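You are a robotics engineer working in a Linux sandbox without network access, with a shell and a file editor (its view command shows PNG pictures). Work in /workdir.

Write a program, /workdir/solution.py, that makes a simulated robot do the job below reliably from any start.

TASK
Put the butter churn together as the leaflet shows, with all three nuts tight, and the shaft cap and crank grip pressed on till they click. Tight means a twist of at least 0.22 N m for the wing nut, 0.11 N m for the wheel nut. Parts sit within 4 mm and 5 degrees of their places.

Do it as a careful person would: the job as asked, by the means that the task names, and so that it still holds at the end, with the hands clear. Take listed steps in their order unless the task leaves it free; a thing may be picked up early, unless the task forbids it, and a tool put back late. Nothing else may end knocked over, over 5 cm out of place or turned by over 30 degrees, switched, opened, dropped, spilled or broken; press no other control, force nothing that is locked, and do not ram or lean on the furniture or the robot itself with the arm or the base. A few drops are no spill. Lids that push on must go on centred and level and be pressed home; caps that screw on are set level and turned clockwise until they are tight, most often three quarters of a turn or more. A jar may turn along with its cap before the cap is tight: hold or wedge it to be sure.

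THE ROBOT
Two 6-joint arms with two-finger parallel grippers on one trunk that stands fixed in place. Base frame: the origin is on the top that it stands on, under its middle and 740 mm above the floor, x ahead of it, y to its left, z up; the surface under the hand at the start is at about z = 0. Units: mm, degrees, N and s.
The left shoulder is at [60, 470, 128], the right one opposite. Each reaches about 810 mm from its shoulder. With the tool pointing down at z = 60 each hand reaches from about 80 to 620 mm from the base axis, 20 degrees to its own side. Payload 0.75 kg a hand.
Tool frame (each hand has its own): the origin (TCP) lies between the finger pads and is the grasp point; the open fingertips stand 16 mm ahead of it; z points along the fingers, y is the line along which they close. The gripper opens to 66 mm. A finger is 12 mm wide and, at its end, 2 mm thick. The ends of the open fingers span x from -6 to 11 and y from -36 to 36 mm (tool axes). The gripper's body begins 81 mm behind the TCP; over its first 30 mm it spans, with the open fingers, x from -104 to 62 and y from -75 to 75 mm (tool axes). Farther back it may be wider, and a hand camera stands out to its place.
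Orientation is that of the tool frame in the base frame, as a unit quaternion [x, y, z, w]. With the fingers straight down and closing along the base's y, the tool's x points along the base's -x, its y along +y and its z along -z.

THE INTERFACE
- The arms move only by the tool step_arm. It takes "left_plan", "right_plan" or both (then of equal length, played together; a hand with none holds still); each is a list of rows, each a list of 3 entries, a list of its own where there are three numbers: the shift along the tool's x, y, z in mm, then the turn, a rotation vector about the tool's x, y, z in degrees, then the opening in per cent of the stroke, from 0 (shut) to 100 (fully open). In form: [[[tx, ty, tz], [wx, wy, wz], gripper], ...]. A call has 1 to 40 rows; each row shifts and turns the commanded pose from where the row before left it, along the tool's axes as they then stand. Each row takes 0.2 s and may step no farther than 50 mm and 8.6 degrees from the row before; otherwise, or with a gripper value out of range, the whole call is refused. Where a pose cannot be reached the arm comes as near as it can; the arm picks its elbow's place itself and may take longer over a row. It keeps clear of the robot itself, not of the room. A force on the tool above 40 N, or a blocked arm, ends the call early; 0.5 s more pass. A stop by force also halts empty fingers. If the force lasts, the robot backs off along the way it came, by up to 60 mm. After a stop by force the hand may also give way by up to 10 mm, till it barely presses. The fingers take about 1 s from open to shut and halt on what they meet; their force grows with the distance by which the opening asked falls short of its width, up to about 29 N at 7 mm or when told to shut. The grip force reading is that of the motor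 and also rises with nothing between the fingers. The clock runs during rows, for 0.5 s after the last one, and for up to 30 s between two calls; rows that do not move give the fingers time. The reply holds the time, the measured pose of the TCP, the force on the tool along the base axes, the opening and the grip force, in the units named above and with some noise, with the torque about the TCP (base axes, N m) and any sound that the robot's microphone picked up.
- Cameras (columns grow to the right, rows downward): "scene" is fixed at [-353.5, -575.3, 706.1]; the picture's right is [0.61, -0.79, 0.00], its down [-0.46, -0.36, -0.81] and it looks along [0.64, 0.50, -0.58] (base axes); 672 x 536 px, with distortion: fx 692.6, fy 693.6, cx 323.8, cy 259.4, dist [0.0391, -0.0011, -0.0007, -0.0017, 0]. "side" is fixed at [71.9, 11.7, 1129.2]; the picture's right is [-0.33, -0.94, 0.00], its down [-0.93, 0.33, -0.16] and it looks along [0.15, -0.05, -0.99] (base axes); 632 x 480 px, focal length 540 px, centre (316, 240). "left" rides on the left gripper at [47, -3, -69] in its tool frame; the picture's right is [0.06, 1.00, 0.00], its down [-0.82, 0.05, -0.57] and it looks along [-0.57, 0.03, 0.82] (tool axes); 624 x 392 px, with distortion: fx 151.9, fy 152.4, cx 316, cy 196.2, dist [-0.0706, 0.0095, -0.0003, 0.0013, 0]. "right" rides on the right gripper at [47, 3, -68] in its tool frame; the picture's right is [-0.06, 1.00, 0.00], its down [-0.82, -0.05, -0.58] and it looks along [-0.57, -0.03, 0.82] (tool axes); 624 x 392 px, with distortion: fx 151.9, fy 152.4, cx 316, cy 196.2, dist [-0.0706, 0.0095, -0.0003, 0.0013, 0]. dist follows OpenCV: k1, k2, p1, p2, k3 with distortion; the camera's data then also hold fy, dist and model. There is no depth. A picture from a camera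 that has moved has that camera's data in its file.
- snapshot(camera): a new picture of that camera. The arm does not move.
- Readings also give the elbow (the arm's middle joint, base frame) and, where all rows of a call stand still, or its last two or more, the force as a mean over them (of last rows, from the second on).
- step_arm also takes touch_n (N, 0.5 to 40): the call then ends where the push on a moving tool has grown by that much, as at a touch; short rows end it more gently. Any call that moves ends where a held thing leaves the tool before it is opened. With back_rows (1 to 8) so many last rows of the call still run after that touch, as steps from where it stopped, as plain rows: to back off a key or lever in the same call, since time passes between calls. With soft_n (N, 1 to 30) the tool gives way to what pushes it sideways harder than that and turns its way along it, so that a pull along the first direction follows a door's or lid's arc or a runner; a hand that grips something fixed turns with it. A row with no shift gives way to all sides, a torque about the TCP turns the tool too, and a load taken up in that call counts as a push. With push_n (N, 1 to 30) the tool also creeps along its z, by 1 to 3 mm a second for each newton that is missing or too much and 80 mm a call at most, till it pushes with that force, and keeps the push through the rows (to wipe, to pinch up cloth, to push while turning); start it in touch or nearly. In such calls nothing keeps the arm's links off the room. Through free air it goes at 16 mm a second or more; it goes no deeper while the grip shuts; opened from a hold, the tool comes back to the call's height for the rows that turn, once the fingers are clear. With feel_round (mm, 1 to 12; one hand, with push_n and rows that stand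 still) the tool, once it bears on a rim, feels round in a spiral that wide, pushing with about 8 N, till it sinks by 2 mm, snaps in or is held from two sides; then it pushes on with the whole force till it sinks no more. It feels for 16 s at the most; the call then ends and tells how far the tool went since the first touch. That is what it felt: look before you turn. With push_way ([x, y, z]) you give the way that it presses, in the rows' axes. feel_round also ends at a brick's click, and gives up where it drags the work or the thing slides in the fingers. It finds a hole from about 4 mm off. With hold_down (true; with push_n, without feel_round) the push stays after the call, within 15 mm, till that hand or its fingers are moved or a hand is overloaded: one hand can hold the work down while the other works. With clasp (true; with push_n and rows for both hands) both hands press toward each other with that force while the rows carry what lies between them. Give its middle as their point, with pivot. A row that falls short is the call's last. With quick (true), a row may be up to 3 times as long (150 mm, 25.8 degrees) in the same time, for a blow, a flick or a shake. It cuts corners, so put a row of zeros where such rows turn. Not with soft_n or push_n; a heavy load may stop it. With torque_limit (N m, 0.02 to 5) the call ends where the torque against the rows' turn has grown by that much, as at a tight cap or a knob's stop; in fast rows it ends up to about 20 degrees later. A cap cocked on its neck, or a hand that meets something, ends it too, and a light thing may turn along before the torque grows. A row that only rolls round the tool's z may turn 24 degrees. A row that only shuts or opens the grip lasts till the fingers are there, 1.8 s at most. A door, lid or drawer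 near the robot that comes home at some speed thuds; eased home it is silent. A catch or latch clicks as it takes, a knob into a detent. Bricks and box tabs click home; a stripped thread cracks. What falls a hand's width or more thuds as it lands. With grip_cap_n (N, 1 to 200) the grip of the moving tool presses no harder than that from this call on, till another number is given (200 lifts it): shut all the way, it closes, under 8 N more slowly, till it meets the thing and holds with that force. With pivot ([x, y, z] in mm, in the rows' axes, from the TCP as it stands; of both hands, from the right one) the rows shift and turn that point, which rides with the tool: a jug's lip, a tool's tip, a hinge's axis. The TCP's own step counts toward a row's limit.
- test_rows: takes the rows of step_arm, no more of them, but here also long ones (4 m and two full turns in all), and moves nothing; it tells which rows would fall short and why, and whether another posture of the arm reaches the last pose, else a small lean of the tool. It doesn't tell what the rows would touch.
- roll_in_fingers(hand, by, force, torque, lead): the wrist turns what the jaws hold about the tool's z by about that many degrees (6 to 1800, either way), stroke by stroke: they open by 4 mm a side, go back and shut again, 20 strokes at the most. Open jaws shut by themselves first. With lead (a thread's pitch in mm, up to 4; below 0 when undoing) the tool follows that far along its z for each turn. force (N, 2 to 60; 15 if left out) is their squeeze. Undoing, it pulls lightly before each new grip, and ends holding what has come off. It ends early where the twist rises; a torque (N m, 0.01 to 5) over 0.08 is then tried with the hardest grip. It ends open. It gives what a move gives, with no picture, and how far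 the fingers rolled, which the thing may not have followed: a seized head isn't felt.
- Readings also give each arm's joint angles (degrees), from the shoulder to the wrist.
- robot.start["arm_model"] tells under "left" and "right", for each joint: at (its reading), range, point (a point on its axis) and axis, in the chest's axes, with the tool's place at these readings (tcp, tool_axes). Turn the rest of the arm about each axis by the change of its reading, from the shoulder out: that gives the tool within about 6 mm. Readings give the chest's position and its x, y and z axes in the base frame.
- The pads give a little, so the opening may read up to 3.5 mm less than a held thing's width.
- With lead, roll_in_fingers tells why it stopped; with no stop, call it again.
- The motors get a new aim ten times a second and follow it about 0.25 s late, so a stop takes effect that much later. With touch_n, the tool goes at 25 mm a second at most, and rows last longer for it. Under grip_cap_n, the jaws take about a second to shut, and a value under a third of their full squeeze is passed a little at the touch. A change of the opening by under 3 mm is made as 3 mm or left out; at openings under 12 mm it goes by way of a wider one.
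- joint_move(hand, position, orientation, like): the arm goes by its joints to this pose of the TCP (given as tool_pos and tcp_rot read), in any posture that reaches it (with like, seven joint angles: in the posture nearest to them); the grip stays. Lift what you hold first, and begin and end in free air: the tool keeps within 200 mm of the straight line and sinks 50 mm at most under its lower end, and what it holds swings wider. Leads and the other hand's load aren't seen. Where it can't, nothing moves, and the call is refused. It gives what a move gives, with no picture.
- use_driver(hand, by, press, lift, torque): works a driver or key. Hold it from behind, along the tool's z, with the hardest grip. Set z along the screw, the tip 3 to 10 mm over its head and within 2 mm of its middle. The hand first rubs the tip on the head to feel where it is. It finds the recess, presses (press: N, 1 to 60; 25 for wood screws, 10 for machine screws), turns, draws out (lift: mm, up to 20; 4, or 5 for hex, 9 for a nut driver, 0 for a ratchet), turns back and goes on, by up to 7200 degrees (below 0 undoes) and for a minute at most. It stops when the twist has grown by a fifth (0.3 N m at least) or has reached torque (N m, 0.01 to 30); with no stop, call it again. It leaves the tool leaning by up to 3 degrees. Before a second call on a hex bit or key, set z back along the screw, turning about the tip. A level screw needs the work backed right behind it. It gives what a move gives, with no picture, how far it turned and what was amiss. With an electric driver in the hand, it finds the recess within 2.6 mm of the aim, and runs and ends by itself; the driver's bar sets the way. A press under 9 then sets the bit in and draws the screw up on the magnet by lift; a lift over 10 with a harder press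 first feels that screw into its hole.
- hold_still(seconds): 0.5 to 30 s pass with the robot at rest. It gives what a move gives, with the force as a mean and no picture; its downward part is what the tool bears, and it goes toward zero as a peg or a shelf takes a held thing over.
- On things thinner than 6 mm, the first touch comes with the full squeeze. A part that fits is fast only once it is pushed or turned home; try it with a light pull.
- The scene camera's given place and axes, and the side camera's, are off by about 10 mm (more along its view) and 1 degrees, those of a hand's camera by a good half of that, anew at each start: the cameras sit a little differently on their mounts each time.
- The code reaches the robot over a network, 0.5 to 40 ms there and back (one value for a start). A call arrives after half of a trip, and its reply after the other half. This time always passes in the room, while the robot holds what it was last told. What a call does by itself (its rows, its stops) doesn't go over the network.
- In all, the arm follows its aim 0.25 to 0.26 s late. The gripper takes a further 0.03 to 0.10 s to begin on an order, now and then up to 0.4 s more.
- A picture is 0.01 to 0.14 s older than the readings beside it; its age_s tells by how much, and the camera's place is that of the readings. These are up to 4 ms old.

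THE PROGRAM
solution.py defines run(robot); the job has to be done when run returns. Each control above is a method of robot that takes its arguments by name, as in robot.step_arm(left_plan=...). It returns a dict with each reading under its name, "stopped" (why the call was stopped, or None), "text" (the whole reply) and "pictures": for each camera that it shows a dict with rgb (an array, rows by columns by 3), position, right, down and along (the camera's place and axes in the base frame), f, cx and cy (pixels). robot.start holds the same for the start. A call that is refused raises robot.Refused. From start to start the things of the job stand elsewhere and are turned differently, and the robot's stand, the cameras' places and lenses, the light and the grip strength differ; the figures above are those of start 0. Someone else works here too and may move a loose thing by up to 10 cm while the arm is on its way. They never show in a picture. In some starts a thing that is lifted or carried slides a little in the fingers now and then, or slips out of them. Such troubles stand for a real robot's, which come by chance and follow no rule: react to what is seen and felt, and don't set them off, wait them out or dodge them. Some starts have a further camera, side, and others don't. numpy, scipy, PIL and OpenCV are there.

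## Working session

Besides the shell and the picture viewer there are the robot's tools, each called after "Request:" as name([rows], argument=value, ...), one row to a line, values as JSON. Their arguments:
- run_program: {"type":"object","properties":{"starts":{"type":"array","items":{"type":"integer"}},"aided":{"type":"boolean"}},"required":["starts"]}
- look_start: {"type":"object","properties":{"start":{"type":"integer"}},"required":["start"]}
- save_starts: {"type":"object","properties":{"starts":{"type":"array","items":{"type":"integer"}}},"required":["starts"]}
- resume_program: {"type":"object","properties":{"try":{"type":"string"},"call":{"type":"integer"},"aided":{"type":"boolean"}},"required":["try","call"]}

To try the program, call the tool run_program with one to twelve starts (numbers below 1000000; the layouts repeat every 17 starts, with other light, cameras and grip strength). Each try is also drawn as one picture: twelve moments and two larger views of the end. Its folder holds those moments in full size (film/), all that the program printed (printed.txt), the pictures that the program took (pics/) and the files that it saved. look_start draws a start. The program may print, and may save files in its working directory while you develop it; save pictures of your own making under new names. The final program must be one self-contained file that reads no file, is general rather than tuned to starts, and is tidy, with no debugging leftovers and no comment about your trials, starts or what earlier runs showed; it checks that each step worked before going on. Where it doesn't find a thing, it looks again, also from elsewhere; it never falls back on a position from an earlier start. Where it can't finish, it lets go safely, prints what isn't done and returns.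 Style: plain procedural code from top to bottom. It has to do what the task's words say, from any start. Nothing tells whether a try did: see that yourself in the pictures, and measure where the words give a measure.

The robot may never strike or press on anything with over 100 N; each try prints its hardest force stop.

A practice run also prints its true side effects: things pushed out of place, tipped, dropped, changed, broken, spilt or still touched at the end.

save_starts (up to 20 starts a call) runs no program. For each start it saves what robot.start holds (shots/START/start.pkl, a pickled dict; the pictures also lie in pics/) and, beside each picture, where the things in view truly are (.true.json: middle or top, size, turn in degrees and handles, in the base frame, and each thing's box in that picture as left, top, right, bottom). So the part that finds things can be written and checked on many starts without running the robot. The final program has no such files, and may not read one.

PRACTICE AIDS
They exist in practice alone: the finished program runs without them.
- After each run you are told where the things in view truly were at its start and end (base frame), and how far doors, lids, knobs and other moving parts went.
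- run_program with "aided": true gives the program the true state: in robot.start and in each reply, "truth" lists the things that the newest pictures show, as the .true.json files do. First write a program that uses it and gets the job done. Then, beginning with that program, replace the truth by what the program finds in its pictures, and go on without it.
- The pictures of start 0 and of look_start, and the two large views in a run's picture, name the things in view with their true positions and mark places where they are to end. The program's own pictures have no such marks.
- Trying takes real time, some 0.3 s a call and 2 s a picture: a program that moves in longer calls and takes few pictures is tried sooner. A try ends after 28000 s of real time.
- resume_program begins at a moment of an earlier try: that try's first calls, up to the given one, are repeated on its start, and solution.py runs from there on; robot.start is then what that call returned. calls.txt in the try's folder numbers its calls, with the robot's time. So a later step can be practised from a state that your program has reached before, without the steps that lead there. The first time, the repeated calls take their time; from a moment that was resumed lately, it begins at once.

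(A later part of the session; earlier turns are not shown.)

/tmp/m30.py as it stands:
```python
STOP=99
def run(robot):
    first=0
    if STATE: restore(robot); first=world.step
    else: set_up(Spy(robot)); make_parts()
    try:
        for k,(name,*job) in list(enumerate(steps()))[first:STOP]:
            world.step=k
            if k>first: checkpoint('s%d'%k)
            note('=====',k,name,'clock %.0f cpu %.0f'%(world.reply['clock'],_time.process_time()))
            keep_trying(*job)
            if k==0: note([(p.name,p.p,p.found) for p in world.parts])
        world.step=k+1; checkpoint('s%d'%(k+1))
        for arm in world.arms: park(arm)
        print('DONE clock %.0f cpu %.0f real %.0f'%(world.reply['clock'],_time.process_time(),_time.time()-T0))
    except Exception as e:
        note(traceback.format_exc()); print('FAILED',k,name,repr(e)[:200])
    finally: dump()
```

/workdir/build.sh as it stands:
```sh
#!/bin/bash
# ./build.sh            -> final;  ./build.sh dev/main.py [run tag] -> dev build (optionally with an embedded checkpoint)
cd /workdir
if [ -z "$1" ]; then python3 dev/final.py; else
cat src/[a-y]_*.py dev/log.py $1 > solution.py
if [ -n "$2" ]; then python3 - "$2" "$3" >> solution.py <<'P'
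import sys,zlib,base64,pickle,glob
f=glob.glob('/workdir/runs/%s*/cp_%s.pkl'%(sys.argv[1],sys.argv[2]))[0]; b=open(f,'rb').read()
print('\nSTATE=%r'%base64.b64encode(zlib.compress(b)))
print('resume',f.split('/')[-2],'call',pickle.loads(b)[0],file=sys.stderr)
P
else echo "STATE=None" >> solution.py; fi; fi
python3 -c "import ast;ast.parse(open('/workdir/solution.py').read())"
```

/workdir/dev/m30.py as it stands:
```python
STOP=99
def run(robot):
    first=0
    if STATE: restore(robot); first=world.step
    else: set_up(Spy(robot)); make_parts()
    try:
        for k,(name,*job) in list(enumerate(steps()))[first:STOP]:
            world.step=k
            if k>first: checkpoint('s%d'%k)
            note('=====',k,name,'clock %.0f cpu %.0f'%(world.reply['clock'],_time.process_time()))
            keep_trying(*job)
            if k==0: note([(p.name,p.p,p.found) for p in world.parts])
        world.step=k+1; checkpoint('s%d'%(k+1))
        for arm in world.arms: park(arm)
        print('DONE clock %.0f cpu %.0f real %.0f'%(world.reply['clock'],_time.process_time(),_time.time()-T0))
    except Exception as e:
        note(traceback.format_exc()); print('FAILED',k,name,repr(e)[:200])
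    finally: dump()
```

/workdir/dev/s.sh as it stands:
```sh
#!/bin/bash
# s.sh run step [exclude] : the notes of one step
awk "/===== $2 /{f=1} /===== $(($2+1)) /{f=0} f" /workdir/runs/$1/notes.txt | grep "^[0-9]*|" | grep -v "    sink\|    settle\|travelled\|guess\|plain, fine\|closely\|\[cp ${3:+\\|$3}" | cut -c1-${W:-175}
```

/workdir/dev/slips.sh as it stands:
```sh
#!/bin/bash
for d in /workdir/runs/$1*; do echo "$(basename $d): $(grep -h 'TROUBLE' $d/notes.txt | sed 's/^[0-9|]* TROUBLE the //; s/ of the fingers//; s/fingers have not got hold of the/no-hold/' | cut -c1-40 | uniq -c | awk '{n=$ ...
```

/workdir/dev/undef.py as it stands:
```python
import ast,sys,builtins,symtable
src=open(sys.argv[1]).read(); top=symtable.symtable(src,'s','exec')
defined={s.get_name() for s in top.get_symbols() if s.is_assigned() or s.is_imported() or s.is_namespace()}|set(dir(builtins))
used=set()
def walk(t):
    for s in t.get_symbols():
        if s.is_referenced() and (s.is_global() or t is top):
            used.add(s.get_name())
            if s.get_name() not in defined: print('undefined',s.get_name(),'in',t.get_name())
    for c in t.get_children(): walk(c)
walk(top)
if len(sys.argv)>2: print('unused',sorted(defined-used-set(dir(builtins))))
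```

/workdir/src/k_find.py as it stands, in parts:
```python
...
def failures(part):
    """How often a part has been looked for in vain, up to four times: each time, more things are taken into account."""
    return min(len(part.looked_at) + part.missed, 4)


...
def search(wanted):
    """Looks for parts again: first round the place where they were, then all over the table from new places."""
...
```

```bash
cd /workdir; W=170 dev/s.sh 052_start96 9 "near, far\|stroke\|afresh\|  off\|in place\|churn\|shaft" | head -48; grep -B8 -A12 "TROUBLE" runs/052_start102/notes.txt | grep -v "settle\|sink" | cut -c1-160
```

```text
765|177 ===== 9 the wing nut clock 1315 cpu 73
771|179 examine wing nut 2 [ 658.02 -380.1     7.79] [0.72 0.7  0.  ] 134.22 0.54 <rel(72,0) z140.0 y-3.0 t0; at(663,-372) z0.0 y134.0 t90>
771|179 shift wing nut right 20 0 [ 658.02 -380.1     7.79] -> [ 80.   160.     7.79] [0.1  0.99 0.  ]
774|180 hover wing nut right 20 0.54
785|181 at grasp [-0.04 -1.   -0.59] 0.53
786|181 shut 34.9 36
787|182 hold wing nut [ 0.99  1.6  -0.2 ] [0.13 0.02 0.23] 0.48
795|184 set down [ 1.32 -0.61 -0.82] [-0.2  1.5  5. ]
799|185 rests [ 79.22 159.47   7.8 ] 0.50 <rel(72,0) z140.0 y-3.0 t0; at(78,170) z-6.0 y174.0 t90>
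805|187 examine wing nut 2 [ 79.84 159.77   7.79] [0.12 0.99 0.  ] 173.34 0.53 <rel(72,0) z140.0 y-3.0 t0; at(78,170) z-6.0 y174.0 t90>
805|187 shift wing nut left 0 0 [ 79.84 159.77   7.79] -> [220.   280.     7.79] [-1.   -0.06  0.  ]
808|188 hover wing nut left 0 0.57
816|189 at grasp [-0.09 -0.55 -2.59] 0.59
817|189 shut 34.9 36
818|190 hold wing nut [-1.39  0.78 -0.16] [ 0.12 -0.04 -2.87] 0.6
823|192 hold wing nut [-1.03  0.17  0.77] [ 0.11  0.27 -0.76] 0.6
826|192 set down [-0.96 -0.64 -0.99] [1.4 0.1 3.9]
830|193 rests [218.41 276.98   7.83] 0.56 <rel(72,0) z140.0 y-3.0 t0; at(207,277) z-6.0 y-83.0 t90>
834|195 examine wing nut 2 [219.23 277.1    7.97] [-0.99 -0.12 -0.03] -82.5 0.57 <rel(72,0) z140.0 y-3.0 t0; at(207,277) z-6.0 y-83.0 t90>
834|195 shift wing nut left -39 0 [219.23 277.1    7.97] -> [220.   280.     0.89] [-0.11 -0.04  0.99]
837|196 hover wing nut left -39 0.53
846|197 at grasp [ 0.27  0.38 -1.04] 0.56
847|197 shut 8.3 36
849|197 TROUBLE the fingers have not got hold of the wing nut
860|202 examine wing nut 2 [231.63 271.81   7.62] [-0.81 -0.58  0.03] -54.78 0.45 <rel(72,0) z140.0 y-3.0 t0; at(222,267) z-6.0 y-56.0 t90>
860|202 shift wing nut left -39 0 [231.63 271.81   7.62] -> [240.   280.     0.42] [-0.05 -0.01  1.  ]
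863|203 hover wing nut left -39 0.55
870|204 at grasp [ 1.47 -3.28 -3.08] 0.55
872|204 TROUBLE the fingers do not get round the wing nut
882|209 examine wing nut 2 [231.99 271.39   7.61] [-0.82 -0.57  0.03] -55.74 0.53 <rel(72,0) z140.0 y-3.0 t0; at(222,267) z-6.0 y-56.0 t90>
882|209 shift wing nut left -39 0 [231.99 271.39   7.61] -> [240.   280.     0.41] [-0.05 -0.02  1.  ]
886|210 hover wing nut left -39 0.55
895|211 at grasp [-0.32 -0.79 -2.32] 0.55
896|211 shut 34.6 36
897|212 hold wing nut [-1.34 -1.03 -0.89] [ 3.34 -0.01 -4.04] 0.43
902|214 TROUBLE the wing nut has slid in the fingers
903|215 put back wing nut [240.  300.    0.4]
911|216 set down [-3.57 -0.25 -0.72] [-4.   1.1 16.3]
915|217 rests [238.33 301.29   0.  ] 0.53 <rel(72,0) z140.0 y-3.0 t0; at(237,302) z0.0 y128.0 t0>
927|222 examine wing nut 2 [238.69 300.83   0.  ] [0. 0. 1.] 126.84 0.51 <rel(72,0) z140.0 y-3.0 t0; at(237,302) z0.0 y128.0 t0>
927|222 shift wing nut left 0 -7 [238.69 300.83   0.  ] -> [240. 300.   0.] [0. 0. 1.]
930|223 hover wing nut left 0 0.54
935|224 at grasp [ 0.27 -1.27  0.33] 0.53
936|224 shut 15.1 15.6
937|225 hold wing nut [ 0.36 -0.13  0.06] [ 0.03 -0.02  0.19] 0.45
945|227 set down [-0.48  0.52 -0.13] [-1.   3.2 16. ]
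949|228 rests [239.07 301.01   0.  ] 0.52 <rel(72,0) z140.0 y-3.0 t0; at(236,302) z0.0 y140.0 t0>
953|230 examine wing nut 2 [238.5  301.27   0.  ] [0. 0. 1.] 140.04 0.51 <rel(72,0) z140.0 y-3.0 t0; at(236,302) z0.0 y140.0 t0>
108|44 at grasp [1.77 0.16 1.21] 0.43
109|44 shut 0.0 11.6
111|44 TROUBLE the fingers have not got hold of the seal
117|46 closely [0.55] 0.55
117|46 examine base 2 [365.36  -0.99   0.  ] [0. 0. 1.] 85.65 0.55 <at(366,4) z0.0 y-93.0 t0>
117|46 plans [('left', 3.9, 140, 14, ['seal', 'jar', 'grip']), ('left', 5.0, 30, 19, ['seal', 'jar', 'grip']), ('left', 5.5, 120, 34, ['lid', 'seal', 'cap']), (
122|48 closely [-0.01 -0.01] -0.01
122|48 examine seal 2 [214.75 149.04   0.  ] [0. 0. 1.] 0.0 -0.01 <at(205,236) z0.0 y0.0 t0>
135|54 guess seal [209.14 234.54   0.  ] 0.54 0.89 4
140|56 closely [0.91 0.91] 0.91
140|56 examine seal 2 [209.98 234.78   0.  ] [0. 0. 1.] 0.0 0.91 <at(205,236) z0.0 y0.0 t0>
140|56 shift seal left 0 0 [209.98 234.78   0.  ] -> [ 80. 220.   0.] [0. 0. 1.]
143|57 hover seal left 0 0.91
```

```bash
cd /workdir; grep -H "SLIP" runs/04[0-9]*/notes.txt runs/052*/notes.txt | sed 's/runs\///; s/\/notes.txt//; s/ base.*//' | cut -c1-100; echo; cat runs/04[4-9]*/notes.txt runs/052*/notes.txt | grep TROUBLE | sed 's/^[0-9|]* TROUBLE //' | cut -c1-60 | sort | uniq -c | sort -rn | head -50
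python3 - <<'E'
import glob,re,collections,numpy as np
R=collections.defaultdict(list)
for f in glob.glob('/workdir/runs/04[7-9]*/notes.txt')+glob.glob('/workdir/runs/052*/notes.txt'):
    ex={}; last=None
    for l in open(f):
        m=re.search(r'examine ([a-z ]+?) \d .* (-?\d\.\d\d) <',l)
        if m: ex[m[1]]=float(m[2])
        m=re.search(r'hover ([a-z ]+?) (left|right) \S+ (-?\d\.\d\d)',l)
        if m and m[1] in ex: last=(m[1],float(m[3])/max(ex[m[1]],.01))
        if last and ' shut ' in l:
            a,b=map(float,l.split()[-2:]); R[last[0],abs(a-b)<4.5].append(last[1]); last=None
for k in sorted(R): print(k,len(R[k]),np.round(np.sort(R[k])[:4],2))
E
```

```text
040_start35:204|74 SLIP jar 0.0 clock: 405.7
040_start38:211|72 SLIP shaft 0.0 clock: 412.2
040_start42:218|73 SLIP wing nut 0.0 clock: 403.8
040_start43:688|230 SLIP wing nut 0.0 clock: 1269.5
044_start45:483|132 SLIP seal 2.1 [389.   279.83  45.39]
044_start45:561|151 SLIP seal 2.7 [363.72 146.96 147.72]
044_start45:669|187 SLIP seal 2.9 [146.67 236.34  47.04]
044_start45:709|202 SLIP seal 2.1 [291.17  89.46 158.16]
044_start46:1251|269 SLIP wheel 0.0 [ 386.75 -514.47   54.95]
044_start46:1324|292 SLIP wheel 0.0 [238.11 -55.4  116.22]
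044_start47:285|78 SLIP paddle 0.0 [252.15  58.45 160.29]
044_start49:403|115 SLIP lid 0.0 [ 276.19 -196.97  146.48]
044_start51:980|295 SLIP wing nut 0.0 [436.07 257.27  31.81]
046_start45:262|81 SLIP shaft 0.0 [450.42 179.82 186.41]
046_start49:618|142 SLIP wing nut 0.0 [ 535.76 -245.84   38.23]
046_start52:1661|373 SLIP wing nut 0.0 [212.55 -51.6   43.77]
046_start56:696|176 SLIP wing nut 0.0 [ 355.18 -206.3    79.57]
046_start58:880|202 SLIP wing nut 0.0 [344.03 -78.39  74.04]
046_start58:1891|410 SLIP grip 0.0 [420.05 205.62 245.88]
047_start59:261|82 SLIP wing nut 0.0 [442.97  63.11 280.72]
047_start63:148|54 SLIP grip 0.0 [334.43 229.33 148.06]
047_start64:113|47 SLIP jar 0.0 [ 71.4  293.36 201.75]
048_start71:1287|273 SLIP wheel 0.0 [101.32  98.15  52.37]
049_start82:899|203 SLIP wing nut 11.6 [176.35 258.75  19.78]
049_start82:1494|324 SLIP wheel 0.0 [ 216.44 -136.78   89.95]
049_start84:566|138 SLIP wing nut 0.0 [ 190.37 -256.68   89.52]
049_start84:1416|295 SLIP wheel nut 0.0 [ 363.03 -141.24  215.4 ]
052_start97:533|139 SLIP seal 0.0 [354.07 523.7  110.95]

     37 the fingers have not got hold of the wing nut
     35 the grip has not clicked
     33 the grip cannot be taken
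     33 the churn is not where it was
     22 the wing nut has slid in the fingers
     19 the wing nut cannot be taken
     19 the grip does not sit in its place
     13 the wheel nut cannot be taken
     13 the cap cannot be taken
     12 the wing nut is not where it was
     12 the cap cannot be made out
     10 the grip has to be put on anew
      9 the lid does not sit in its place
      8 the wing nut has slipped out of the fingers
      8 the wheel nut cannot be made out
      7 the fingers do not get round the wing nut
      6 the wing nut is not to be found
      6 the fingers have not got hold of the cap
      5 the wheel nut is not where it was
      5 the seal has slipped out of the fingers
      5 the paddle is not where it was
      5 the cap has slid in the fingers
      4 the wing nut is not on its thread
      4 the wheel nut has not caught its thread
      4 the wheel has slipped out of the fingers
      4 the shaft does not sit in its place
      4 the seal does not sit in its place
      4 the paddle is not to be found
      4 the lid is not where it was
      4 the lid has to be put on anew
      4 the holder cannot be made out
      4 the grip has slid in the fingers
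      3 the wheel nut is not on its thread
      3 the wheel nut does not catch its thread
      3 the seal cannot be taken
      3 the fingers do not get round the lid
      2 the wing nut cannot be made out
      2 the wheel nut is not to be found
      2 the shaft is not in its holder
      2 the seal is not to be found
      2 the lid has slid in the fingers
      2 the jar is not where it was
      2 the jar has slid in the fingers
      2 the grip is not where it was
      2 the grip has slipped out of the fingers
      2 the fingers have not got hold of the seal
      2 the cap is not where it was
      1 the wheel nut has slipped out of the fingers
      1 the wheel nut does not sit in its place
      1 the wheel does not sit in its place
('cap', True) 59 [0.64 0.68 0.69 0.7 ]
('cork', True) 51 [0.84 0.85 0.86 0.89]
('grip', True) 100 [0.7  0.74 0.76 0.78]
('jar', True) 69 [0.76 0.93 0.97 0.98]
('lid', True) 59 [0.86 0.89 0.9  0.91]
('paddle', True) 88 [0.9  0.91 0.91 0.91]
('pinion', True) 50 [0.66 0.69 0.7  0.73]
('seal', False) 1 [0.99]
('seal', True) 51 [0.98 0.98 0.98 0.98]
('shaft', True) 47 [0.9  0.9  0.92 0.92]
('spacer', True) 61 [0.77 0.78 0.79 0.8 ]
('wheel', True) 59 [0.83 0.86 0.9  0.91]
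('wheel nut', True) 85 [0.55 0.68 0.69 0.72]
('wing nut', False) 9 [0.93 0.93 0.94 0.97]
('wing nut', True) 235 [0.8  0.85 0.85 0.85]
```

```bash
cd /workdir; ./build.sh; ./build.sh dev/m30.py; python3 dev/undef.py solution.py
```

```text
never used: [] lines 2761 longest 129 over 130: 0
```

Request:
run_program(starts=[108,109,110,111,112,113,114,115,116,117,118,119], aided=true)

```text
start 108: the program ran to its end; ended at 2833 s after 1492 calls; force stops 0; side effects: none; picture: runs/053_start108/film.png
truly, at the start (base frame, mm): churn base middle [280.0, 46.0, 74.0], turned -102.0 degrees; churn jar middle [217.0, 312.0, 56.0], turned -160.0 degrees; churn shaft middle [400.0, 230.0, 83.0], turned -90.0 degrees; churn paddle middle [525.0, 361.0, 15.0], turned 2.0 degrees; churn paddle middle [378.0, 546.0, 15.0], turned -142.0 degrees; seal ring middle [232.0, 497.0, 7.0], turned -160.0 degrees; churn lid middle [304.0, -165.0, 28.0], turned -90.0 degrees; small pinion middle [157.0, -138.0, 8.0], turned -92.0 degrees; spacer bush middle [421.0, -328.0, 6.0], turned -63.0 degrees; crank wheel middle [94.0, -300.0, 14.0], turned 32.0 degrees; cork stopper middle [143.0, 186.0, 13.0], turned 117.0 degrees; wing nut middle [97.0, 69.0, 8.0], turned -164.0 degrees; wing nut middle [340.0, -335.0, 8.0], turned 39.0 degrees; shaft cap middle [444.0, 123.0, 8.0], turned 149.0 degrees; wheel nut middle [547.0, -219.0, 11.0], turned 82.0 degrees; crank grip middle [425.0, -1.0, 10.0], turned -160.0 degrees
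truly, at the end (base frame, mm): churn base middle [275.0, 69.0, 74.0], turned -95.0 degrees; churn jar middle [275.0, 68.0, 66.0], turned 154.0 degrees; churn shaft middle [274.0, 69.0, 96.0], turned -118.0 degrees; churn paddle middle [275.0, 69.0, 62.0], turned -118.0 degrees; churn paddle middle [275.0, 69.0, 92.0], turned 152.0 degrees; seal ring middle [274.0, 68.0, 118.0], turned 65.0 degrees; churn lid middle [277.0, 69.0, 152.0], turned -94.0 degrees; small pinion middle [274.0, 70.0, 159.0], turned -21.0 degrees; spacer bush middle [325.0, 66.0, 145.0], turned 0.0 degrees; crank wheel middle [325.0, 66.0, 164.0], turned -97.0 degrees; cork stopper middle [240.0, 72.0, 140.0], turned -154.0 degrees; wing nut middle [280.0, 141.0, 149.0], turned 6.0 degrees; wing nut middle [269.0, -3.0, 149.0], turned 93.0 degrees; shaft cap middle [274.0, 70.0, 175.0], turned 134.0 degrees; wheel nut middle [325.0, 66.0, 183.0], turned 70.0 degrees; crank grip middle [321.0, 37.0, 188.0], turned 124.0 degrees
DONE clock 2832 cpu 109 real 2025

start 109: the program ran to its end; ended at 2884 s after 1653 calls; force stops 0; side effects: none; picture: runs/053_start109/film.png
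truly, at the start (base frame, mm): churn base middle [425.0, 88.0, 74.0], turned 84.0 degrees; churn jar middle [230.0, 272.0, 56.0], turned 76.0 degrees; churn shaft middle [450.0, 230.0, 83.0], turned -90.0 degrees; churn paddle middle [541.0, 269.0, 15.0], turned -12.0 degrees; churn paddle middle [484.0, 417.0, 15.0], turned 143.0 degrees; seal ring middle [312.0, 461.0, 7.0], turned -87.0 degrees; churn lid middle [353.0, -148.0, 28.0], turned -86.0 degrees; small pinion middle [241.0, -258.0, 8.0], turned -143.0 degrees; spacer bush middle [395.0, -311.0, 6.0], turned 108.0 degrees; crank wheel middle [288.0, -360.0, 14.0], turned -169.0 degrees; cork stopper middle [285.0, 22.0, 13.0], turned -16.0 degrees; wing nut middle [502.0, -81.0, 8.0], turned -168.0 degrees; wing nut middle [463.0, -203.0, 8.0], turned 175.0 degrees; shaft cap middle [306.0, 100.0, 8.0], turned -34.0 degrees; wheel nut middle [542.0, -311.0, 11.0], turned 43.0 degrees; crank grip middle [152.0, -26.0, 10.0], turned -67.0 degrees
truly, at the end (base frame, mm): churn base middle [328.0, 125.0, 74.0], turned 108.0 degrees; churn jar middle [327.0, 124.0, 66.0], turned 60.0 degrees; churn shaft middle [327.0, 124.0, 96.0], turned -114.0 degrees; churn paddle middle [327.0, 124.0, 62.0], turned -114.0 degrees; churn paddle middle [326.0, 124.0, 92.0], turned 66.0 degrees; seal ring middle [328.0, 123.0, 118.0], turned -132.0 degrees; churn lid middle [330.0, 126.0, 152.0], turned -72.0 degrees; small pinion middle [326.0, 125.0, 159.0], turned 159.0 degrees; spacer bush middle [375.0, 141.0, 145.0], turned -164.0 degrees; crank wheel middle [375.0, 141.0, 165.0], turned -55.0 degrees; cork stopper middle [295.0, 114.0, 140.0], turned 60.0 degrees; wing nut middle [350.0, 57.0, 149.0], turned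 89.0 degrees; wing nut middle [305.0, 194.0, 149.0], turned 15.0 degrees; shaft cap middle [327.0, 125.0, 175.0], turned -19.0 degrees; wheel nut middle [375.0, 141.0, 183.0], turned 34.0 degrees; crank grip middle [392.0, 117.0, 188.0], turned 25.0 degrees
DONE clock 2884 cpu 147 real 2014

start 110: the program ran to its end; ended at 2987 s after 1637 calls; force stops 0; side effects: none; picture: runs/053_start110/film.png
truly, at the start (base frame, mm): churn base middle [320.0, -47.0, 74.0], turned -89.0 degrees; churn jar middle [303.0, 142.0, 56.0], turned -174.0 degrees; churn shaft middle [400.0, 130.0, 83.0], turned -90.0 degrees; churn paddle middle [289.0, 365.0, 15.0], turned 125.0 degrees; churn paddle middle [440.0, 322.0, 15.0], turned 149.0 degrees; seal ring middle [120.0, 146.0, 7.0], turned -3.0 degrees; churn lid middle [100.0, -265.0, 28.0], turned -176.0 degrees; small pinion middle [414.0, -403.0, 8.0], turned -137.0 degrees; spacer bush middle [458.0, -268.0, 6.0], turned -93.0 degrees; crank wheel middle [300.0, -217.0, 14.0], turned -113.0 degrees; cork stopper middle [393.0, -201.0, 13.0], turned -33.0 degrees; wing nut middle [91.0, -32.0, 8.0], turned -45.0 degrees; wing nut middle [443.0, 57.0, 8.0], turned -83.0 degrees; shaft cap middle [152.0, -35.0, 8.0], turned 137.0 degrees; wheel nut middle [407.0, -519.0, 11.0], turned 162.0 degrees; crank grip middle [191.0, -116.0, 10.0], turned 2.0 degrees
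truly, at the end (base frame, mm): churn base middle [269.0, 84.0, 74.0], turned -69.0 degrees; churn jar middle [269.0, 84.0, 66.0], turned -137.0 degrees; churn shaft middle [268.0, 85.0, 96.0], turned -94.0 degrees; churn paddle middle [268.0, 84.0, 92.0], turned 81.0 degrees; churn paddle middle [268.0, 84.0, 62.0], turned 81.0 degrees; seal ring middle [268.0, 84.0, 118.0], turned 7.0 degrees; churn lid middle [272.0, 87.0, 152.0], turned -69.0 degrees; small pinion middle [267.0, 85.0, 159.0], turned 86.0 degrees; spacer bush middle [316.0, 104.0, 145.0], turned -31.0 degrees; crank wheel middle [316.0, 103.0, 164.0], turned 86.0 degrees; cork stopper middle [237.0, 73.0, 140.0], turned -50.0 degrees; wing nut middle [243.0, 152.0, 149.0], turned 15.0 degrees; wing nut middle [295.0, 17.0, 149.0], turned -75.0 degrees; shaft cap middle [268.0, 86.0, 175.0], turned 152.0 degrees; wheel nut middle [316.0, 104.0, 183.0], turned 148.0 degrees; crank grip middle [318.0, 132.0, 188.0], turned -14.0 degrees
Trying again: the jar has slid in the fingers
Trying again: the wing nut has slid in the fingers
DONE clock 2987 cpu 128 real 2394

start 111: the program ran to its end; ended at 2924 s after 1665 calls; force stops 0; side effects: none; picture: runs/053_start111/film.png
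truly, at the start (base frame, mm): churn base middle [330.0, 13.0, 74.0], turned -93.0 degrees; churn jar middle [329.0, 239.0, 56.0], turned -6.0 degrees; churn shaft middle [450.0, 180.0, 83.0], turned -90.0 degrees; churn paddle middle [545.0, 288.0, 15.0], turned -66.0 degrees; churn paddle middle [499.0, 448.0, 15.0], turned 19.0 degrees; seal ring middle [338.0, 422.0, 7.0], turned 133.0 degrees; churn lid middle [302.0, -211.0, 28.0], turned -90.0 degrees; small pinion middle [418.0, -346.0, 8.0], turned 45.0 degrees; spacer bush middle [430.0, -228.0, 6.0], turned 157.0 degrees; crank wheel middle [609.0, -457.0, 14.0], turned 40.0 degrees; cork stopper middle [221.0, 174.0, 13.0], turned 16.0 degrees; wing nut middle [448.0, -28.0, 8.0], turned 122.0 degrees; wing nut middle [511.0, -425.0, 8.0], turned 8.0 degrees; shaft cap middle [200.0, 292.0, 8.0], turned -69.0 degrees; wheel nut middle [594.0, -308.0, 11.0], turned -77.0 degrees; crank grip middle [130.0, -68.0, 10.0], turned 177.0 degrees
truly, at the end (base frame, mm): churn base middle [300.0, 99.0, 74.0], turned -69.0 degrees; churn jar middle [299.0, 100.0, 66.0], turned -17.0 degrees; churn shaft middle [299.0, 99.0, 96.0], turned -99.0 degrees; churn paddle middle [299.0, 99.0, 62.0], turned -99.0 degrees; churn paddle middle [299.0, 100.0, 92.0], turned -9.0 degrees; seal ring middle [299.0, 100.0, 118.0], turned 91.0 degrees; churn lid middle [303.0, 100.0, 152.0], turned -70.0 degrees; small pinion middle [300.0, 99.0, 159.0], turned 175.0 degrees; spacer bush middle [348.0, 117.0, 145.0], turned -81.0 degrees; crank wheel middle [348.0, 116.0, 165.0], turned 77.0 degrees; cork stopper middle [269.0, 87.0, 140.0], turned 94.0 degrees; wing nut middle [325.0, 32.0, 149.0], turned -86.0 degrees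; wing nut middle [274.0, 167.0, 149.0], turned -145.0 degrees; shaft cap middle [300.0, 99.0, 175.0], turned -80.0 degrees; wheel nut middle [348.0, 116.0, 183.0], turned -97.0 degrees; crank grip middle [354.0, 144.0, 188.0], turned -11.0 degrees
Trying again: the wing nut has slid in the fingers
DONE clock 2924 cpu 134 real 2098

start 112: the program ran to its end; ended at 2644 s after 1463 calls; force stops 0; side effects: none; picture: runs/053_start112/film.png
truly, at the start (base frame, mm): churn base middle [301.0, 55.0, 74.0], turned -90.0 degrees; churn jar middle [143.0, 214.0, 56.0], turned -127.0 degrees; churn shaft middle [400.0, 230.0, 83.0], turned -90.0 degrees; churn paddle middle [424.0, 323.0, 15.0], turned -173.0 degrees; churn paddle middle [542.0, 480.0, 15.0], turned -96.0 degrees; seal ring middle [238.0, 464.0, 7.0], turned -114.0 degrees; churn lid middle [181.0, -219.0, 28.0], turned 101.0 degrees; small pinion middle [517.0, -230.0, 8.0], turned 139.0 degrees; spacer bush middle [463.0, -183.0, 6.0], turned 35.0 degrees; crank wheel middle [324.0, -475.0, 14.0], turned -88.0 degrees; cork stopper middle [313.0, -153.0, 13.0], turned 122.0 degrees; wing nut middle [473.0, -93.0, 8.0], turned 156.0 degrees; wing nut middle [397.0, 113.0, 8.0], turned 100.0 degrees; shaft cap middle [465.0, 109.0, 8.0], turned -100.0 degrees; wheel nut middle [452.0, -232.0, 11.0], turned -71.0 degrees; crank grip middle [311.0, 269.0, 10.0], turned 43.0 degrees
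truly, at the end (base frame, mm): churn base middle [287.0, 85.0, 74.0], turned -85.0 degrees; churn jar middle [286.0, 84.0, 66.0], turned -145.0 degrees; churn shaft middle [287.0, 84.0, 96.0], turned -134.0 degrees; churn paddle middle [286.0, 84.0, 92.0], turned 46.0 degrees; churn paddle middle [286.0, 84.0, 62.0], turned 136.0 degrees; seal ring middle [286.0, 84.0, 118.0], turned -133.0 degrees; churn lid middle [291.0, 85.0, 152.0], turned -85.0 degrees; small pinion middle [287.0, 85.0, 159.0], turned 132.0 degrees; spacer bush middle [339.0, 89.0, 145.0], turned 57.0 degrees; crank wheel middle [339.0, 89.0, 165.0], turned 96.0 degrees; cork stopper middle [255.0, 82.0, 140.0], turned 179.0 degrees; wing nut middle [294.0, 13.0, 149.0], turned 106.0 degrees; wing nut middle [280.0, 156.0, 149.0], turned -162.0 degrees; shaft cap middle [288.0, 85.0, 175.0], turned -86.0 degrees; wheel nut middle [339.0, 90.0, 183.0], turned 163.0 degrees; crank grip middle [336.0, 118.0, 188.0], turned -46.0 degrees
DONE clock 2644 cpu 136 real 2041

start 113: the program ran to its end; ended at 3138 s after 1757 calls; force stops 0; side effects: none; picture: runs/053_start113/film.png
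truly, at the start (base frame, mm): churn base middle [410.0, 31.0, 74.0], turned -34.0 degrees; churn jar middle [177.0, 107.0, 56.0], turned -80.0 degrees; churn shaft middle [450.0, 180.0, 83.0], turned -90.0 degrees; churn paddle middle [489.0, 402.0, 15.0], turned -82.0 degrees; churn paddle middle [398.0, 274.0, 15.0], turned 169.0 degrees; seal ring middle [215.0, 397.0, 7.0], turned 111.0 degrees; churn lid middle [402.0, -261.0, 28.0], turned -77.0 degrees; small pinion middle [271.0, -158.0, 8.0], turned -90.0 degrees; spacer bush middle [539.0, -443.0, 6.0], turned 167.0 degrees; crank wheel middle [569.0, -306.0, 14.0], turned -41.0 degrees; cork stopper middle [317.0, 236.0, 13.0], turned -98.0 degrees; wing nut middle [129.0, -219.0, 8.0], turned -56.0 degrees; wing nut middle [663.0, -372.0, 8.0], turned 134.0 degrees; shaft cap middle [522.0, 265.0, 8.0], turned 173.0 degrees; wheel nut middle [502.0, -132.0, 11.0], turned 107.0 degrees; crank grip middle [172.0, -101.0, 10.0], turned -97.0 degrees
truly, at the end (base frame, mm): churn base middle [328.0, 124.0, 74.0], turned -45.0 degrees; churn jar middle [327.0, 124.0, 66.0], turned -67.0 degrees; churn shaft middle [327.0, 124.0, 96.0], turned -91.0 degrees; churn paddle middle [327.0, 124.0, 92.0], turned -92.0 degrees; churn paddle middle [327.0, 124.0, 62.0], turned 178.0 degrees; seal ring middle [326.0, 123.0, 118.0], turned 22.0 degrees; churn lid middle [330.0, 127.0, 152.0], turned -45.0 degrees; small pinion middle [326.0, 124.0, 159.0], turned -2.0 degrees; spacer bush middle [363.0, 160.0, 145.0], turned -148.0 degrees; crank wheel middle [364.0, 160.0, 165.0], turned 144.0 degrees; cork stopper middle [303.0, 101.0, 140.0], turned 175.0 degrees; wing nut middle [378.0, 73.0, 149.0],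 turned -80.0 degrees; wing nut middle [277.0, 176.0, 149.0], turned -165.0 degrees; shaft cap middle [327.0, 124.0, 175.0], turned 103.0 degrees; wheel nut middle [363.0, 161.0, 183.0], turned -140.0 degrees; crank grip middle [340.0, 177.0, 188.0], turned 64.0 degrees
Trying again: the wing nut has slid in the fingers
Trying again: the wing nut has slipped out of the fingers
DONE clock 3138 cpu 170 real 2156

start 114: the program ran to its end; ended at 2825 s after 1610 calls; force stops 0; side effects: none; picture: runs/053_start114/film.png
truly, at the start (base frame, mm): churn base middle [438.0, 29.0, 74.0], turned 124.0 degrees; churn jar middle [203.0, 198.0, 56.0], turned -33.0 degrees; churn shaft middle [450.0, 180.0, 83.0], turned -90.0 degrees; churn paddle middle [549.0, 289.0, 15.0], turned -84.0 degrees; churn paddle middle [540.0, 394.0, 15.0], turned -175.0 degrees; seal ring middle [364.0, 471.0, 7.0], turned -87.0 degrees; churn lid middle [332.0, -247.0, 28.0], turned -87.0 degrees; small pinion middle [353.0, -373.0, 8.0], turned 145.0 degrees; spacer bush middle [435.0, -172.0, 6.0], turned -129.0 degrees; crank wheel middle [387.0, -519.0, 14.0], turned 152.0 degrees; cork stopper middle [215.0, -69.0, 13.0], turned -129.0 degrees; wing nut middle [575.0, -306.0, 8.0], turned -89.0 degrees; wing nut middle [196.0, -185.0, 8.0], turned -15.0 degrees; shaft cap middle [394.0, 210.0, 8.0], turned -44.0 degrees; wheel nut middle [152.0, -121.0, 11.0], turned -68.0 degrees; crank grip middle [335.0, 202.0, 10.0], turned 64.0 degrees
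truly, at the end (base frame, mm): churn base middle [346.0, 136.0, 74.0], turned 126.0 degrees; churn jar middle [346.0, 135.0, 66.0], turned -16.0 degrees; churn shaft middle [346.0, 135.0, 96.0], turned -112.0 degrees; churn paddle middle [345.0, 136.0, 62.0], turned 157.0 degrees; churn paddle middle [346.0, 135.0, 92.0], turned 159.0 degrees; seal ring middle [346.0, 134.0, 118.0], turned -132.0 degrees; churn lid middle [349.0, 138.0, 152.0], turned -54.0 degrees; small pinion middle [345.0, 136.0, 159.0], turned 163.0 degrees; spacer bush middle [387.0, 166.0, 145.0], turned -80.0 degrees; crank wheel middle [387.0, 166.0, 165.0], turned -57.0 degrees; cork stopper middle [319.0, 117.0, 140.0], turned -34.0 degrees; wing nut middle [388.0, 78.0, 149.0], turned 98.0 degrees; wing nut middle [304.0, 194.0, 149.0], turned 9.0 degrees; shaft cap middle [345.0, 136.0, 175.0], turned 93.0 degrees; wheel nut middle [387.0, 166.0, 183.0], turned 82.0 degrees; crank grip middle [403.0, 142.0, 188.0], turned 1.0 degrees
Trying again: the wing nut has slid in the fingers
Trying again: the cork has slid in the fingers
DONE clock 2825 cpu 122 real 2035

start 115: the program ran to its end; ended at 2714 s after 1515 calls; force stops 0; side effects: none; picture: runs/053_start115/film.png
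truly, at the start (base frame, mm): churn base middle [262.0, 86.0, 74.0], turned -108.0 degrees; churn jar middle [123.0, 294.0, 56.0], turned 60.0 degrees; churn shaft middle [350.0, 230.0, 83.0], turned -90.0 degrees; churn paddle middle [455.0, 370.0, 15.0], turned 50.0 degrees; churn paddle middle [441.0, 535.0, 15.0], turned 35.0 degrees; seal ring middle [255.0, 452.0, 7.0], turned 18.0 degrees; churn lid middle [155.0, -157.0, 28.0], turned 84.0 degrees; small pinion middle [281.0, -101.0, 8.0], turned 41.0 degrees; spacer bush middle [260.0, -192.0, 6.0], turned -12.0 degrees; crank wheel middle [303.0, -359.0, 14.0], turned -14.0 degrees; cork stopper middle [385.0, -231.0, 13.0], turned 122.0 degrees; wing nut middle [352.0, -149.0, 8.0], turned -160.0 degrees; wing nut middle [455.0, -319.0, 8.0], turned -13.0 degrees; shaft cap middle [221.0, 306.0, 8.0], turned -172.0 degrees; wheel nut middle [457.0, -225.0, 11.0], turned 88.0 degrees; crank grip middle [322.0, 305.0, 10.0], turned -149.0 degrees
truly, at the end (base frame, mm): churn base middle [260.0, 88.0, 74.0], turned -109.0 degrees; churn jar middle [260.0, 86.0, 66.0], turned 71.0 degrees; churn shaft middle [260.0, 87.0, 96.0], turned -110.0 degrees; churn paddle middle [260.0, 86.0, 62.0], turned -19.0 degrees; churn paddle middle [260.0, 87.0, 92.0], turned -19.0 degrees; seal ring middle [260.0, 86.0, 118.0], turned -87.0 degrees; churn lid middle [263.0, 86.0, 152.0], turned -110.0 degrees; small pinion middle [260.0, 88.0, 159.0], turned 75.0 degrees; crank wheel middle [309.0, 71.0, 165.0], turned -112.0 degrees; cork stopper middle [229.0, 98.0, 140.0], turned 107.0 degrees; wing nut middle [237.0, 20.0, 149.0], turned -99.0 degrees; wing nut middle [284.0, 156.0, 149.0], turned 9.0 degrees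; shaft cap middle [260.0, 88.0, 175.0], turned 159.0 degrees; wheel nut middle [308.0, 70.0, 183.0], turned -19.0 degrees; crank grip middle [298.0, 44.0, 188.0], turned -71.0 degrees
Trying again: the seal does not sit in its place
Trying again: the seal does not sit in its place
Trying again: the seal has to be put on anew
Trying again: the wing nut has slid in the fingers
DONE clock 2714 cpu 114 real 2107

start 116: the program ran to its end; ended at 2710 s after 1564 calls; force stops 0; side effects: none; picture: runs/053_start116/film.png
truly, at the start (base frame, mm): churn base middle [388.0, -123.0, 74.0], turned 77.0 degrees; churn jar middle [184.0, 31.0, 56.0], turned 101.0 degrees; churn shaft middle [450.0, 180.0, 83.0], turned -90.0 degrees; churn paddle middle [451.0, 314.0, 15.0], turned -127.0 degrees; churn paddle middle [406.0, 477.0, 15.0], turned -60.0 degrees; seal ring middle [289.0, 324.0, 7.0], turned -88.0 degrees; churn lid middle [170.0, -141.0, 28.0], turned 87.0 degrees; small pinion middle [404.0, -283.0, 8.0], turned -175.0 degrees; spacer bush middle [551.0, -458.0, 6.0], turned 71.0 degrees; crank wheel middle [267.0, -316.0, 14.0], turned 139.0 degrees; cork stopper middle [523.0, -143.0, 13.0], turned -77.0 degrees; wing nut middle [603.0, -294.0, 8.0], turned 164.0 degrees; wing nut middle [521.0, -238.0, 8.0], turned -126.0 degrees; shaft cap middle [376.0, 160.0, 8.0], turned -24.0 degrees; wheel nut middle [378.0, -363.0, 11.0], turned -147.0 degrees; crank grip middle [238.0, 145.0, 10.0], turned 58.0 degrees
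truly, at the end (base frame, mm): churn base middle [293.0, 96.0, 74.0], turned 118.0 degrees; churn jar middle [293.0, 96.0, 66.0], turned 113.0 degrees; churn shaft middle [292.0, 96.0, 96.0], turned -110.0 degrees; churn paddle middle [292.0, 95.0, 92.0], turned 160.0 degrees; churn paddle middle [293.0, 95.0, 62.0], turned -110.0 degrees; seal ring middle [293.0, 95.0, 118.0], turned -102.0 degrees; churn lid middle [295.0, 98.0, 152.0], turned -62.0 degrees; small pinion middle [292.0, 95.0, 159.0], turned -103.0 degrees; spacer bush middle [337.0, 120.0, 145.0], turned -171.0 degrees; crank wheel middle [337.0, 120.0, 165.0], turned -37.0 degrees; cork stopper middle [262.0, 80.0, 140.0], turned -60.0 degrees; wing nut middle [260.0, 160.0, 149.0], turned -169.0 degrees; wing nut middle [327.0, 32.0, 149.0], turned 96.0 degrees; shaft cap middle [292.0, 95.0, 175.0], turned 78.0 degrees; wheel nut middle [337.0, 120.0, 183.0], turned 126.0 degrees; crank grip middle [360.0, 102.0, 188.0], turned -98.0 degrees
Trying again: the wing nut has slid in the fingers
DONE clock 2710 cpu 139 real 2039

start 117: the program ran to its end; ended at 3153 s after 1627 calls; force stops 0; side effects: none; picture: runs/053_start117/film.png
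truly, at the start (base frame, mm): churn base middle [221.0, 96.0, 74.0], turned -166.0 degrees; churn jar middle [137.0, 269.0, 56.0], turned -97.0 degrees; churn shaft middle [400.0, 230.0, 83.0], turned -90.0 degrees; churn paddle middle [544.0, 347.0, 15.0], turned -6.0 degrees; churn paddle middle [445.0, 492.0, 15.0], turned 159.0 degrees; seal ring middle [283.0, 311.0, 7.0], turned -161.0 degrees; churn lid middle [331.0, -163.0, 28.0], turned -3.0 degrees; small pinion middle [376.0, -54.0, 8.0], turned -73.0 degrees; spacer bush middle [444.0, -55.0, 6.0], turned 55.0 degrees; crank wheel middle [363.0, -345.0, 14.0], turned -15.0 degrees; cork stopper middle [444.0, 107.0, 13.0], turned -171.0 degrees; wing nut middle [539.0, -238.0, 8.0], turned -147.0 degrees; wing nut middle [390.0, 15.0, 8.0], turned -23.0 degrees; shaft cap middle [431.0, 295.0, 8.0], turned 100.0 degrees; wheel nut middle [500.0, -388.0, 11.0], turned -70.0 degrees; crank grip middle [138.0, -236.0, 10.0], turned 47.0 degrees
truly, at the end (base frame, mm): churn base middle [219.0, 100.0, 74.0], turned -169.0 degrees; churn jar middle [218.0, 99.0, 66.0], turned -83.0 degrees; churn shaft middle [219.0, 100.0, 96.0], turned -120.0 degrees; churn paddle middle [219.0, 100.0, 62.0], turned 150.0 degrees; churn paddle middle [219.0, 100.0, 92.0], turned 60.0 degrees; seal ring middle [218.0, 99.0, 118.0], turned -176.0 degrees; churn lid middle [221.0, 97.0, 152.0], turned -169.0 degrees; small pinion middle [219.0, 101.0, 159.0], turned -127.0 degrees; spacer bush middle [229.0, 51.0, 145.0], turned 22.0 degrees; crank wheel middle [230.0, 50.0, 164.0], turned 23.0 degrees; cork stopper middle [213.0, 133.0, 140.0], turned 173.0 degrees; wing nut middle [290.0, 114.0, 149.0], turned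 178.0 degrees; wing nut middle [149.0, 86.0, 149.0], turned 70.0 degrees; shaft cap middle [220.0, 101.0, 175.0], turned 70.0 degrees; wheel nut middle [230.0, 51.0, 183.0], turned 139.0 degrees; crank grip middle [256.0, 62.0, 188.0], turned 51.0 degrees
Trying again: the churn is not where it was
Trying again: no clear way for the right arm
DONE clock 3153 cpu 202 real 2329

start 118: the program ran to its end; ended at 2869 s after 1557 calls; force stops 0; side effects: none; picture: runs/053_start118/film.png
truly, at the start (base frame, mm): churn base middle [360.0, -46.0, 74.0], turned -101.0 degrees; churn jar middle [157.0, 115.0, 56.0], turned -47.0 degrees; churn shaft middle [400.0, 130.0, 83.0], turned -90.0 degrees; churn paddle middle [484.0, 260.0, 15.0], turned -160.0 degrees; churn paddle middle [634.0, 282.0, 15.0], turned -117.0 degrees; seal ring middle [343.0, 438.0, 7.0], turned -66.0 degrees; churn lid middle [295.0, -262.0, 28.0], turned -92.0 degrees; small pinion middle [410.0, -204.0, 8.0], turned -165.0 degrees; spacer bush middle [451.0, -260.0, 6.0], turned 79.0 degrees; crank wheel middle [353.0, -432.0, 14.0], turned -113.0 degrees; cork stopper middle [149.0, -183.0, 13.0], turned 67.0 degrees; wing nut middle [554.0, -367.0, 8.0], turned 130.0 degrees; wing nut middle [403.0, -563.0, 8.0], turned 107.0 degrees; shaft cap middle [257.0, 216.0, 8.0], turned -51.0 degrees; wheel nut middle [145.0, -281.0, 11.0], turned -155.0 degrees; crank grip middle [205.0, -78.0, 10.0], turned -80.0 degrees
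truly, at the end (base frame, mm): churn base middle [317.0, -111.0, 74.0], turned -116.0 degrees; churn jar middle [318.0, -110.0, 66.0], turned -5.0 degrees; churn shaft middle [317.0, -111.0, 96.0], turned -108.0 degrees; churn paddle middle [317.0, -111.0, 92.0], turned 162.0 degrees; churn paddle middle [317.0, -110.0, 62.0], turned -108.0 degrees; seal ring middle [318.0, -110.0, 118.0], turned 37.0 degrees; churn lid middle [320.0, -113.0, 152.0], turned -116.0 degrees; small pinion middle [316.0, -111.0, 159.0], turned -18.0 degrees; spacer bush middle [362.0, -134.0, 145.0], turned 73.0 degrees; crank wheel middle [362.0, -135.0, 165.0], turned 80.0 degrees; cork stopper middle [286.0, -97.0, 140.0], turned -40.0 degrees; wing nut middle [349.0, -47.0, 149.0], turned 130.0 degrees; wing nut middle [285.0, -176.0, 149.0], turned 24.0 degrees; shaft cap middle [316.0, -111.0, 175.0], turned 87.0 degrees; wheel nut middle [363.0, -134.0, 183.0], turned -9.0 degrees; crank grip middle [368.0, -106.0, 188.0], turned -178.0 degrees
Trying again: the paddle is not where it was
DONE clock 2869 cpu 144 real 2087

start 119: the program ran to its end; ended at 2797 s after 1569 calls; force stops 0; side effects: none; picture: runs/053_start119/film.png
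truly, at the start (base frame, mm): churn base middle [366.0, 4.0, 74.0], turned -93.0 degrees; churn jar middle [367.0, 247.0, 56.0], turned -88.0 degrees; churn shaft middle [450.0, 180.0, 83.0], turned -90.0 degrees; churn paddle middle [484.0, 286.0, 15.0], turned -94.0 degrees; churn paddle middle [241.0, 400.0, 15.0], turned 36.0 degrees; seal ring middle [211.0, 155.0, 7.0], turned 3.0 degrees; churn lid middle [405.0, -249.0, 28.0], turned -103.0 degrees; small pinion middle [361.0, -447.0, 8.0], turned 126.0 degrees; spacer bush middle [532.0, -290.0, 6.0], turned 29.0 degrees; crank wheel middle [112.0, -107.0, 14.0], turned -29.0 degrees; cork stopper middle [478.0, 54.0, 13.0], turned -3.0 degrees; wing nut middle [475.0, 111.0, 8.0], turned 164.0 degrees; wing nut middle [178.0, -346.0, 8.0], turned 129.0 degrees; shaft cap middle [256.0, -29.0, 8.0], turned -74.0 degrees; wheel nut middle [349.0, -382.0, 11.0], turned 96.0 degrees; crank grip middle [409.0, 146.0, 10.0], turned -95.0 degrees
truly, at the end (base frame, mm): churn base middle [310.0, 114.0, 74.0], turned -68.0 degrees; churn jar middle [310.0, 113.0, 66.0], turned -118.0 degrees; churn shaft middle [310.0, 113.0, 96.0], turned -114.0 degrees; churn paddle middle [310.0, 113.0, 92.0], turned -112.0 degrees; churn paddle middle [310.0, 113.0, 62.0], turned -22.0 degrees; seal ring middle [310.0, 113.0, 118.0], turned 20.0 degrees; churn lid middle [313.0, 115.0, 152.0], turned -69.0 degrees; small pinion middle [310.0, 113.0, 159.0], turned -28.0 degrees; spacer bush middle [357.0, 132.0, 145.0], turned 156.0 degrees; crank wheel middle [358.0, 132.0, 165.0], turned 123.0 degrees; cork stopper middle [279.0, 102.0, 140.0], turned 57.0 degrees; wing nut middle [336.0, 47.0, 149.0], turned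 -165.0 degrees; wing nut middle [283.0, 181.0, 149.0], turned 2.0 degrees; shaft cap middle [310.0, 113.0, 175.0], turned -44.0 degrees; wheel nut middle [358.0, 132.0, 183.0], turned -9.0 degrees; crank grip middle [342.0, 156.0, 188.0], turned 154.0 degrees
Trying again: the lid is not where it was
DONE clock 2797 cpu 122 real 2145
```

```bash
cd /workdir; W=170 dev/s.sh 053_start115 6 "near, far\|shaft\|closely" | head -42; echo; grep -B7 -A9 "TROUBLE" runs/053_start117/notes.txt | grep -v "settle\|sink\|guess" | cut -c1-170
```

```text
320|82 ===== 6 the seal clock 528 cpu 44
324|84 examine seal 2 [254.19 452.34   0.  ] [0. 0. 1.] 0.0 0.91 <at(255,452) z0.0 y18.0 t0>
327|85 hover seal left 0 0.92
332|86 at grasp [-0.58 -1.48 -0.37] 0.92
333|86 shut 9.7 11.6
334|87 hold seal [-0.63  0.92 -0.36] [ 0.34 -0.05 -0.66] 0.89
336|88 in place seal 0.93 139 <rel(-343,-121) z30.0 y18.0 t0>
340|89 in place seal 0.25 139 <rel(3,1) z128.0 y-57.0 t1>
340|89 hold seal [-0.24  0.07  0.39] [-0.36 -0.21 -0.2 ] 0.84
341|89 gauge [ 0.25 -0.34  0.  ] miss [-0.29  0.38  0.71] <rel(3,1) z128.0 y-57.0 t1>
345|89 entered [ 0.08 -1.23 -3.37] [ 0.   1.4 10.6]
346|89 down [ 0.08 -1.23  7.63] [-1.3  3.7  4.1]
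356|92 churn base 3 [-0.12 -0.03  0.  ] 0.02 0.41
356|92 seated? seal home [-0.35  0.64  1.14] 0.46 high [-0.38 -0.55  5.52] 0.86 tilt 5.8 <rel(1,-1) z109.0 y-57.0 t6>
356|92 TROUBLE the seal does not sit in its place
362|95 churn base 3 [-0.44 -0.07  0.  ] -0.07 0.46
368|98 churn base 3 [ 0.26 -0.04  0.  ] 0.2 0.50
368|98 seated? seal home [-0.7   0.71  1.04] 0.48 high [-0.5  -0.18  5.54] 0.87 tilt 6.0 <rel(1,-1) z109.0 y-57.0 t6>
368|98 TROUBLE the seal does not sit in its place
375|101 churn base 3 [0.27 0.11 0.  ] -0.22 0.51
379|103 examine seal 2 [262.49  84.64 116.54] [-0.02  0.1   0.99] -74.9 0.90 <rel(1,-1) z109.0 y-57.0 t6>
382|104 hover seal left 0 0.90
390|105 at grasp [-0.24 -1.23  0.48] 0.90
391|105 shut 10.1 11.6
392|106 hold seal [ 1.4  -0.18 -0.8 ] [-0.88  0.06 -1.57] 0.89
394|107 in place seal 0.87 123 <rel(1,-2) z138.0 y-56.0 t5>
394|107 TROUBLE the seal has to be put on anew
396|108 in place seal 0.48 123 <rel(-0,-2) z182.0 y-56.0 t4>
396|108 hold seal [-0.07 -0.1   0.34] [ 0.14  0.11 -0.06] 0.9
396|108 put back seal [ 80. 220.   0.]
398|109 in place seal 0.34 131 <rel(-70,-215) z31.0 y-102.0 t1>
398|109 hold seal [-0.09 -0.01  0.39] [0.31 0.04 0.14] 0.92
401|109 set down [-1.43  1.08  1.25] [ 0.9  5.2 19.4]
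405|110 rests [ 78.55 220.88   0.  ] 0.92 <at(78,221) z0.0 y-102.0 t0>
412|113 churn base 3 [-0.4 -0.1  0. ] 0.12 0.53
416|115 examine seal 2 [ 78.78 221.1    0.  ] [0. 0. 1.] -120.0 0.92 <at(78,221) z0.0 y-102.0 t0>
419|116 hover seal left 0 0.93
424|117 at grasp [ 0.18 -0.92 -0.24] 0.93
425|117 shut 10.6 11.6
426|118 hold seal [ 1.38  0.69 -0.35] [ 0.31 -0.07  1.53] 0.88
428|119 in place seal 0.95 144 <rel(-73,-218) z29.0 y-103.0 t1>
431|120 in place seal 0.35 144 <rel(3,-0) z129.0 y-86.0 t0>

546|139 down [ 0.05  0.26 -0.72] [-3.  -6.4  0.6]
557|142 churn base 3 [-0.06  0.8   0.  ] 0.83 0.30
561|144 find churn [-0.53 -0.02  0.  ] -0.02 0.16
561|144 TROUBLE the churn is not where it was
568|147 churn base 3 [-0.58  0.62  0.  ] 0.41 0.36
568|147 shaft [ 0.15 -1.38 17.  ] [0.01 0.01 1.  ] -28.5 0.15 <rel(-1,1) z17.0 y-118.0 t1>
574|150 churn base 3 [ 0.29 -0.52  0.  ] 0.18 0.40
574|150 shaft [ 0.1 -1.3 17. ] [0.01 0.01 1.  ] -28.56 0.22 <rel(-1,1) z17.0 y-118.0 t1>
574|150 seated? lid home [1.65 0.4  0.11] 0.57 high [1.64 0.33 0.17] 0.57 tilt 0.3 <rel(-1,4) z125.0 y-166.0 t0>
574|150 [cp s8 call 574 clock 1097 real 749]
574|150 ===== 8 the wing nut clock 1097 cpu 94
578|152 closely [0.57] 0.57
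578|152 examine wing nut 2 [395.79  21.88   7.81] [-0.41 -0.91 -0.  ] -24.08 0.57 <at(539,-238) z0.0 y-147.0 t90; at(390,15) z0.0 y-23.0 t90>
--
779|184 set down [2.13 2.74 0.42] [-0.1  3.8 10.2]
783|185 rests [ 85.87 161.9    7.79] 0.63 <at(87,171) z-6.0 y152.0 t90; rel(72,0) z140.0 y-28.0 t0>
783|185 TROUBLE no clear way for the right arm
783|185 detour [ 86.12  36.52 512.88]
792|188 churn lid 3 [-0.55  0.75  0.  ] 0.07 0.53
792|188 shaft [ 1.67  0.32 17.  ] [0. 0. 1.] -31.67 0.36 <rel(0,1) z17.0 y-121.0 t1>
797|190 closely [0.47 0.08 0.4  0.13 0.15 0.41 0.22 0.18 0.18 0.27] 0.47
797|190 examine wing nut 2 [ 85.98 162.94   7.81] [ 0.51  0.86 -0.  ] 149.16 0.47 <at(87,171) z-6.0 y152.0 t90; rel(72,0) z140.0 y-28.0 t0>
797|190 shift wing nut left -39 0 [ 85.98 162.94   7.81] -> [ 80.   220.     0.68] [0.08 0.03 1.  ]
801|191 hover wing nut left -39 0.56
```

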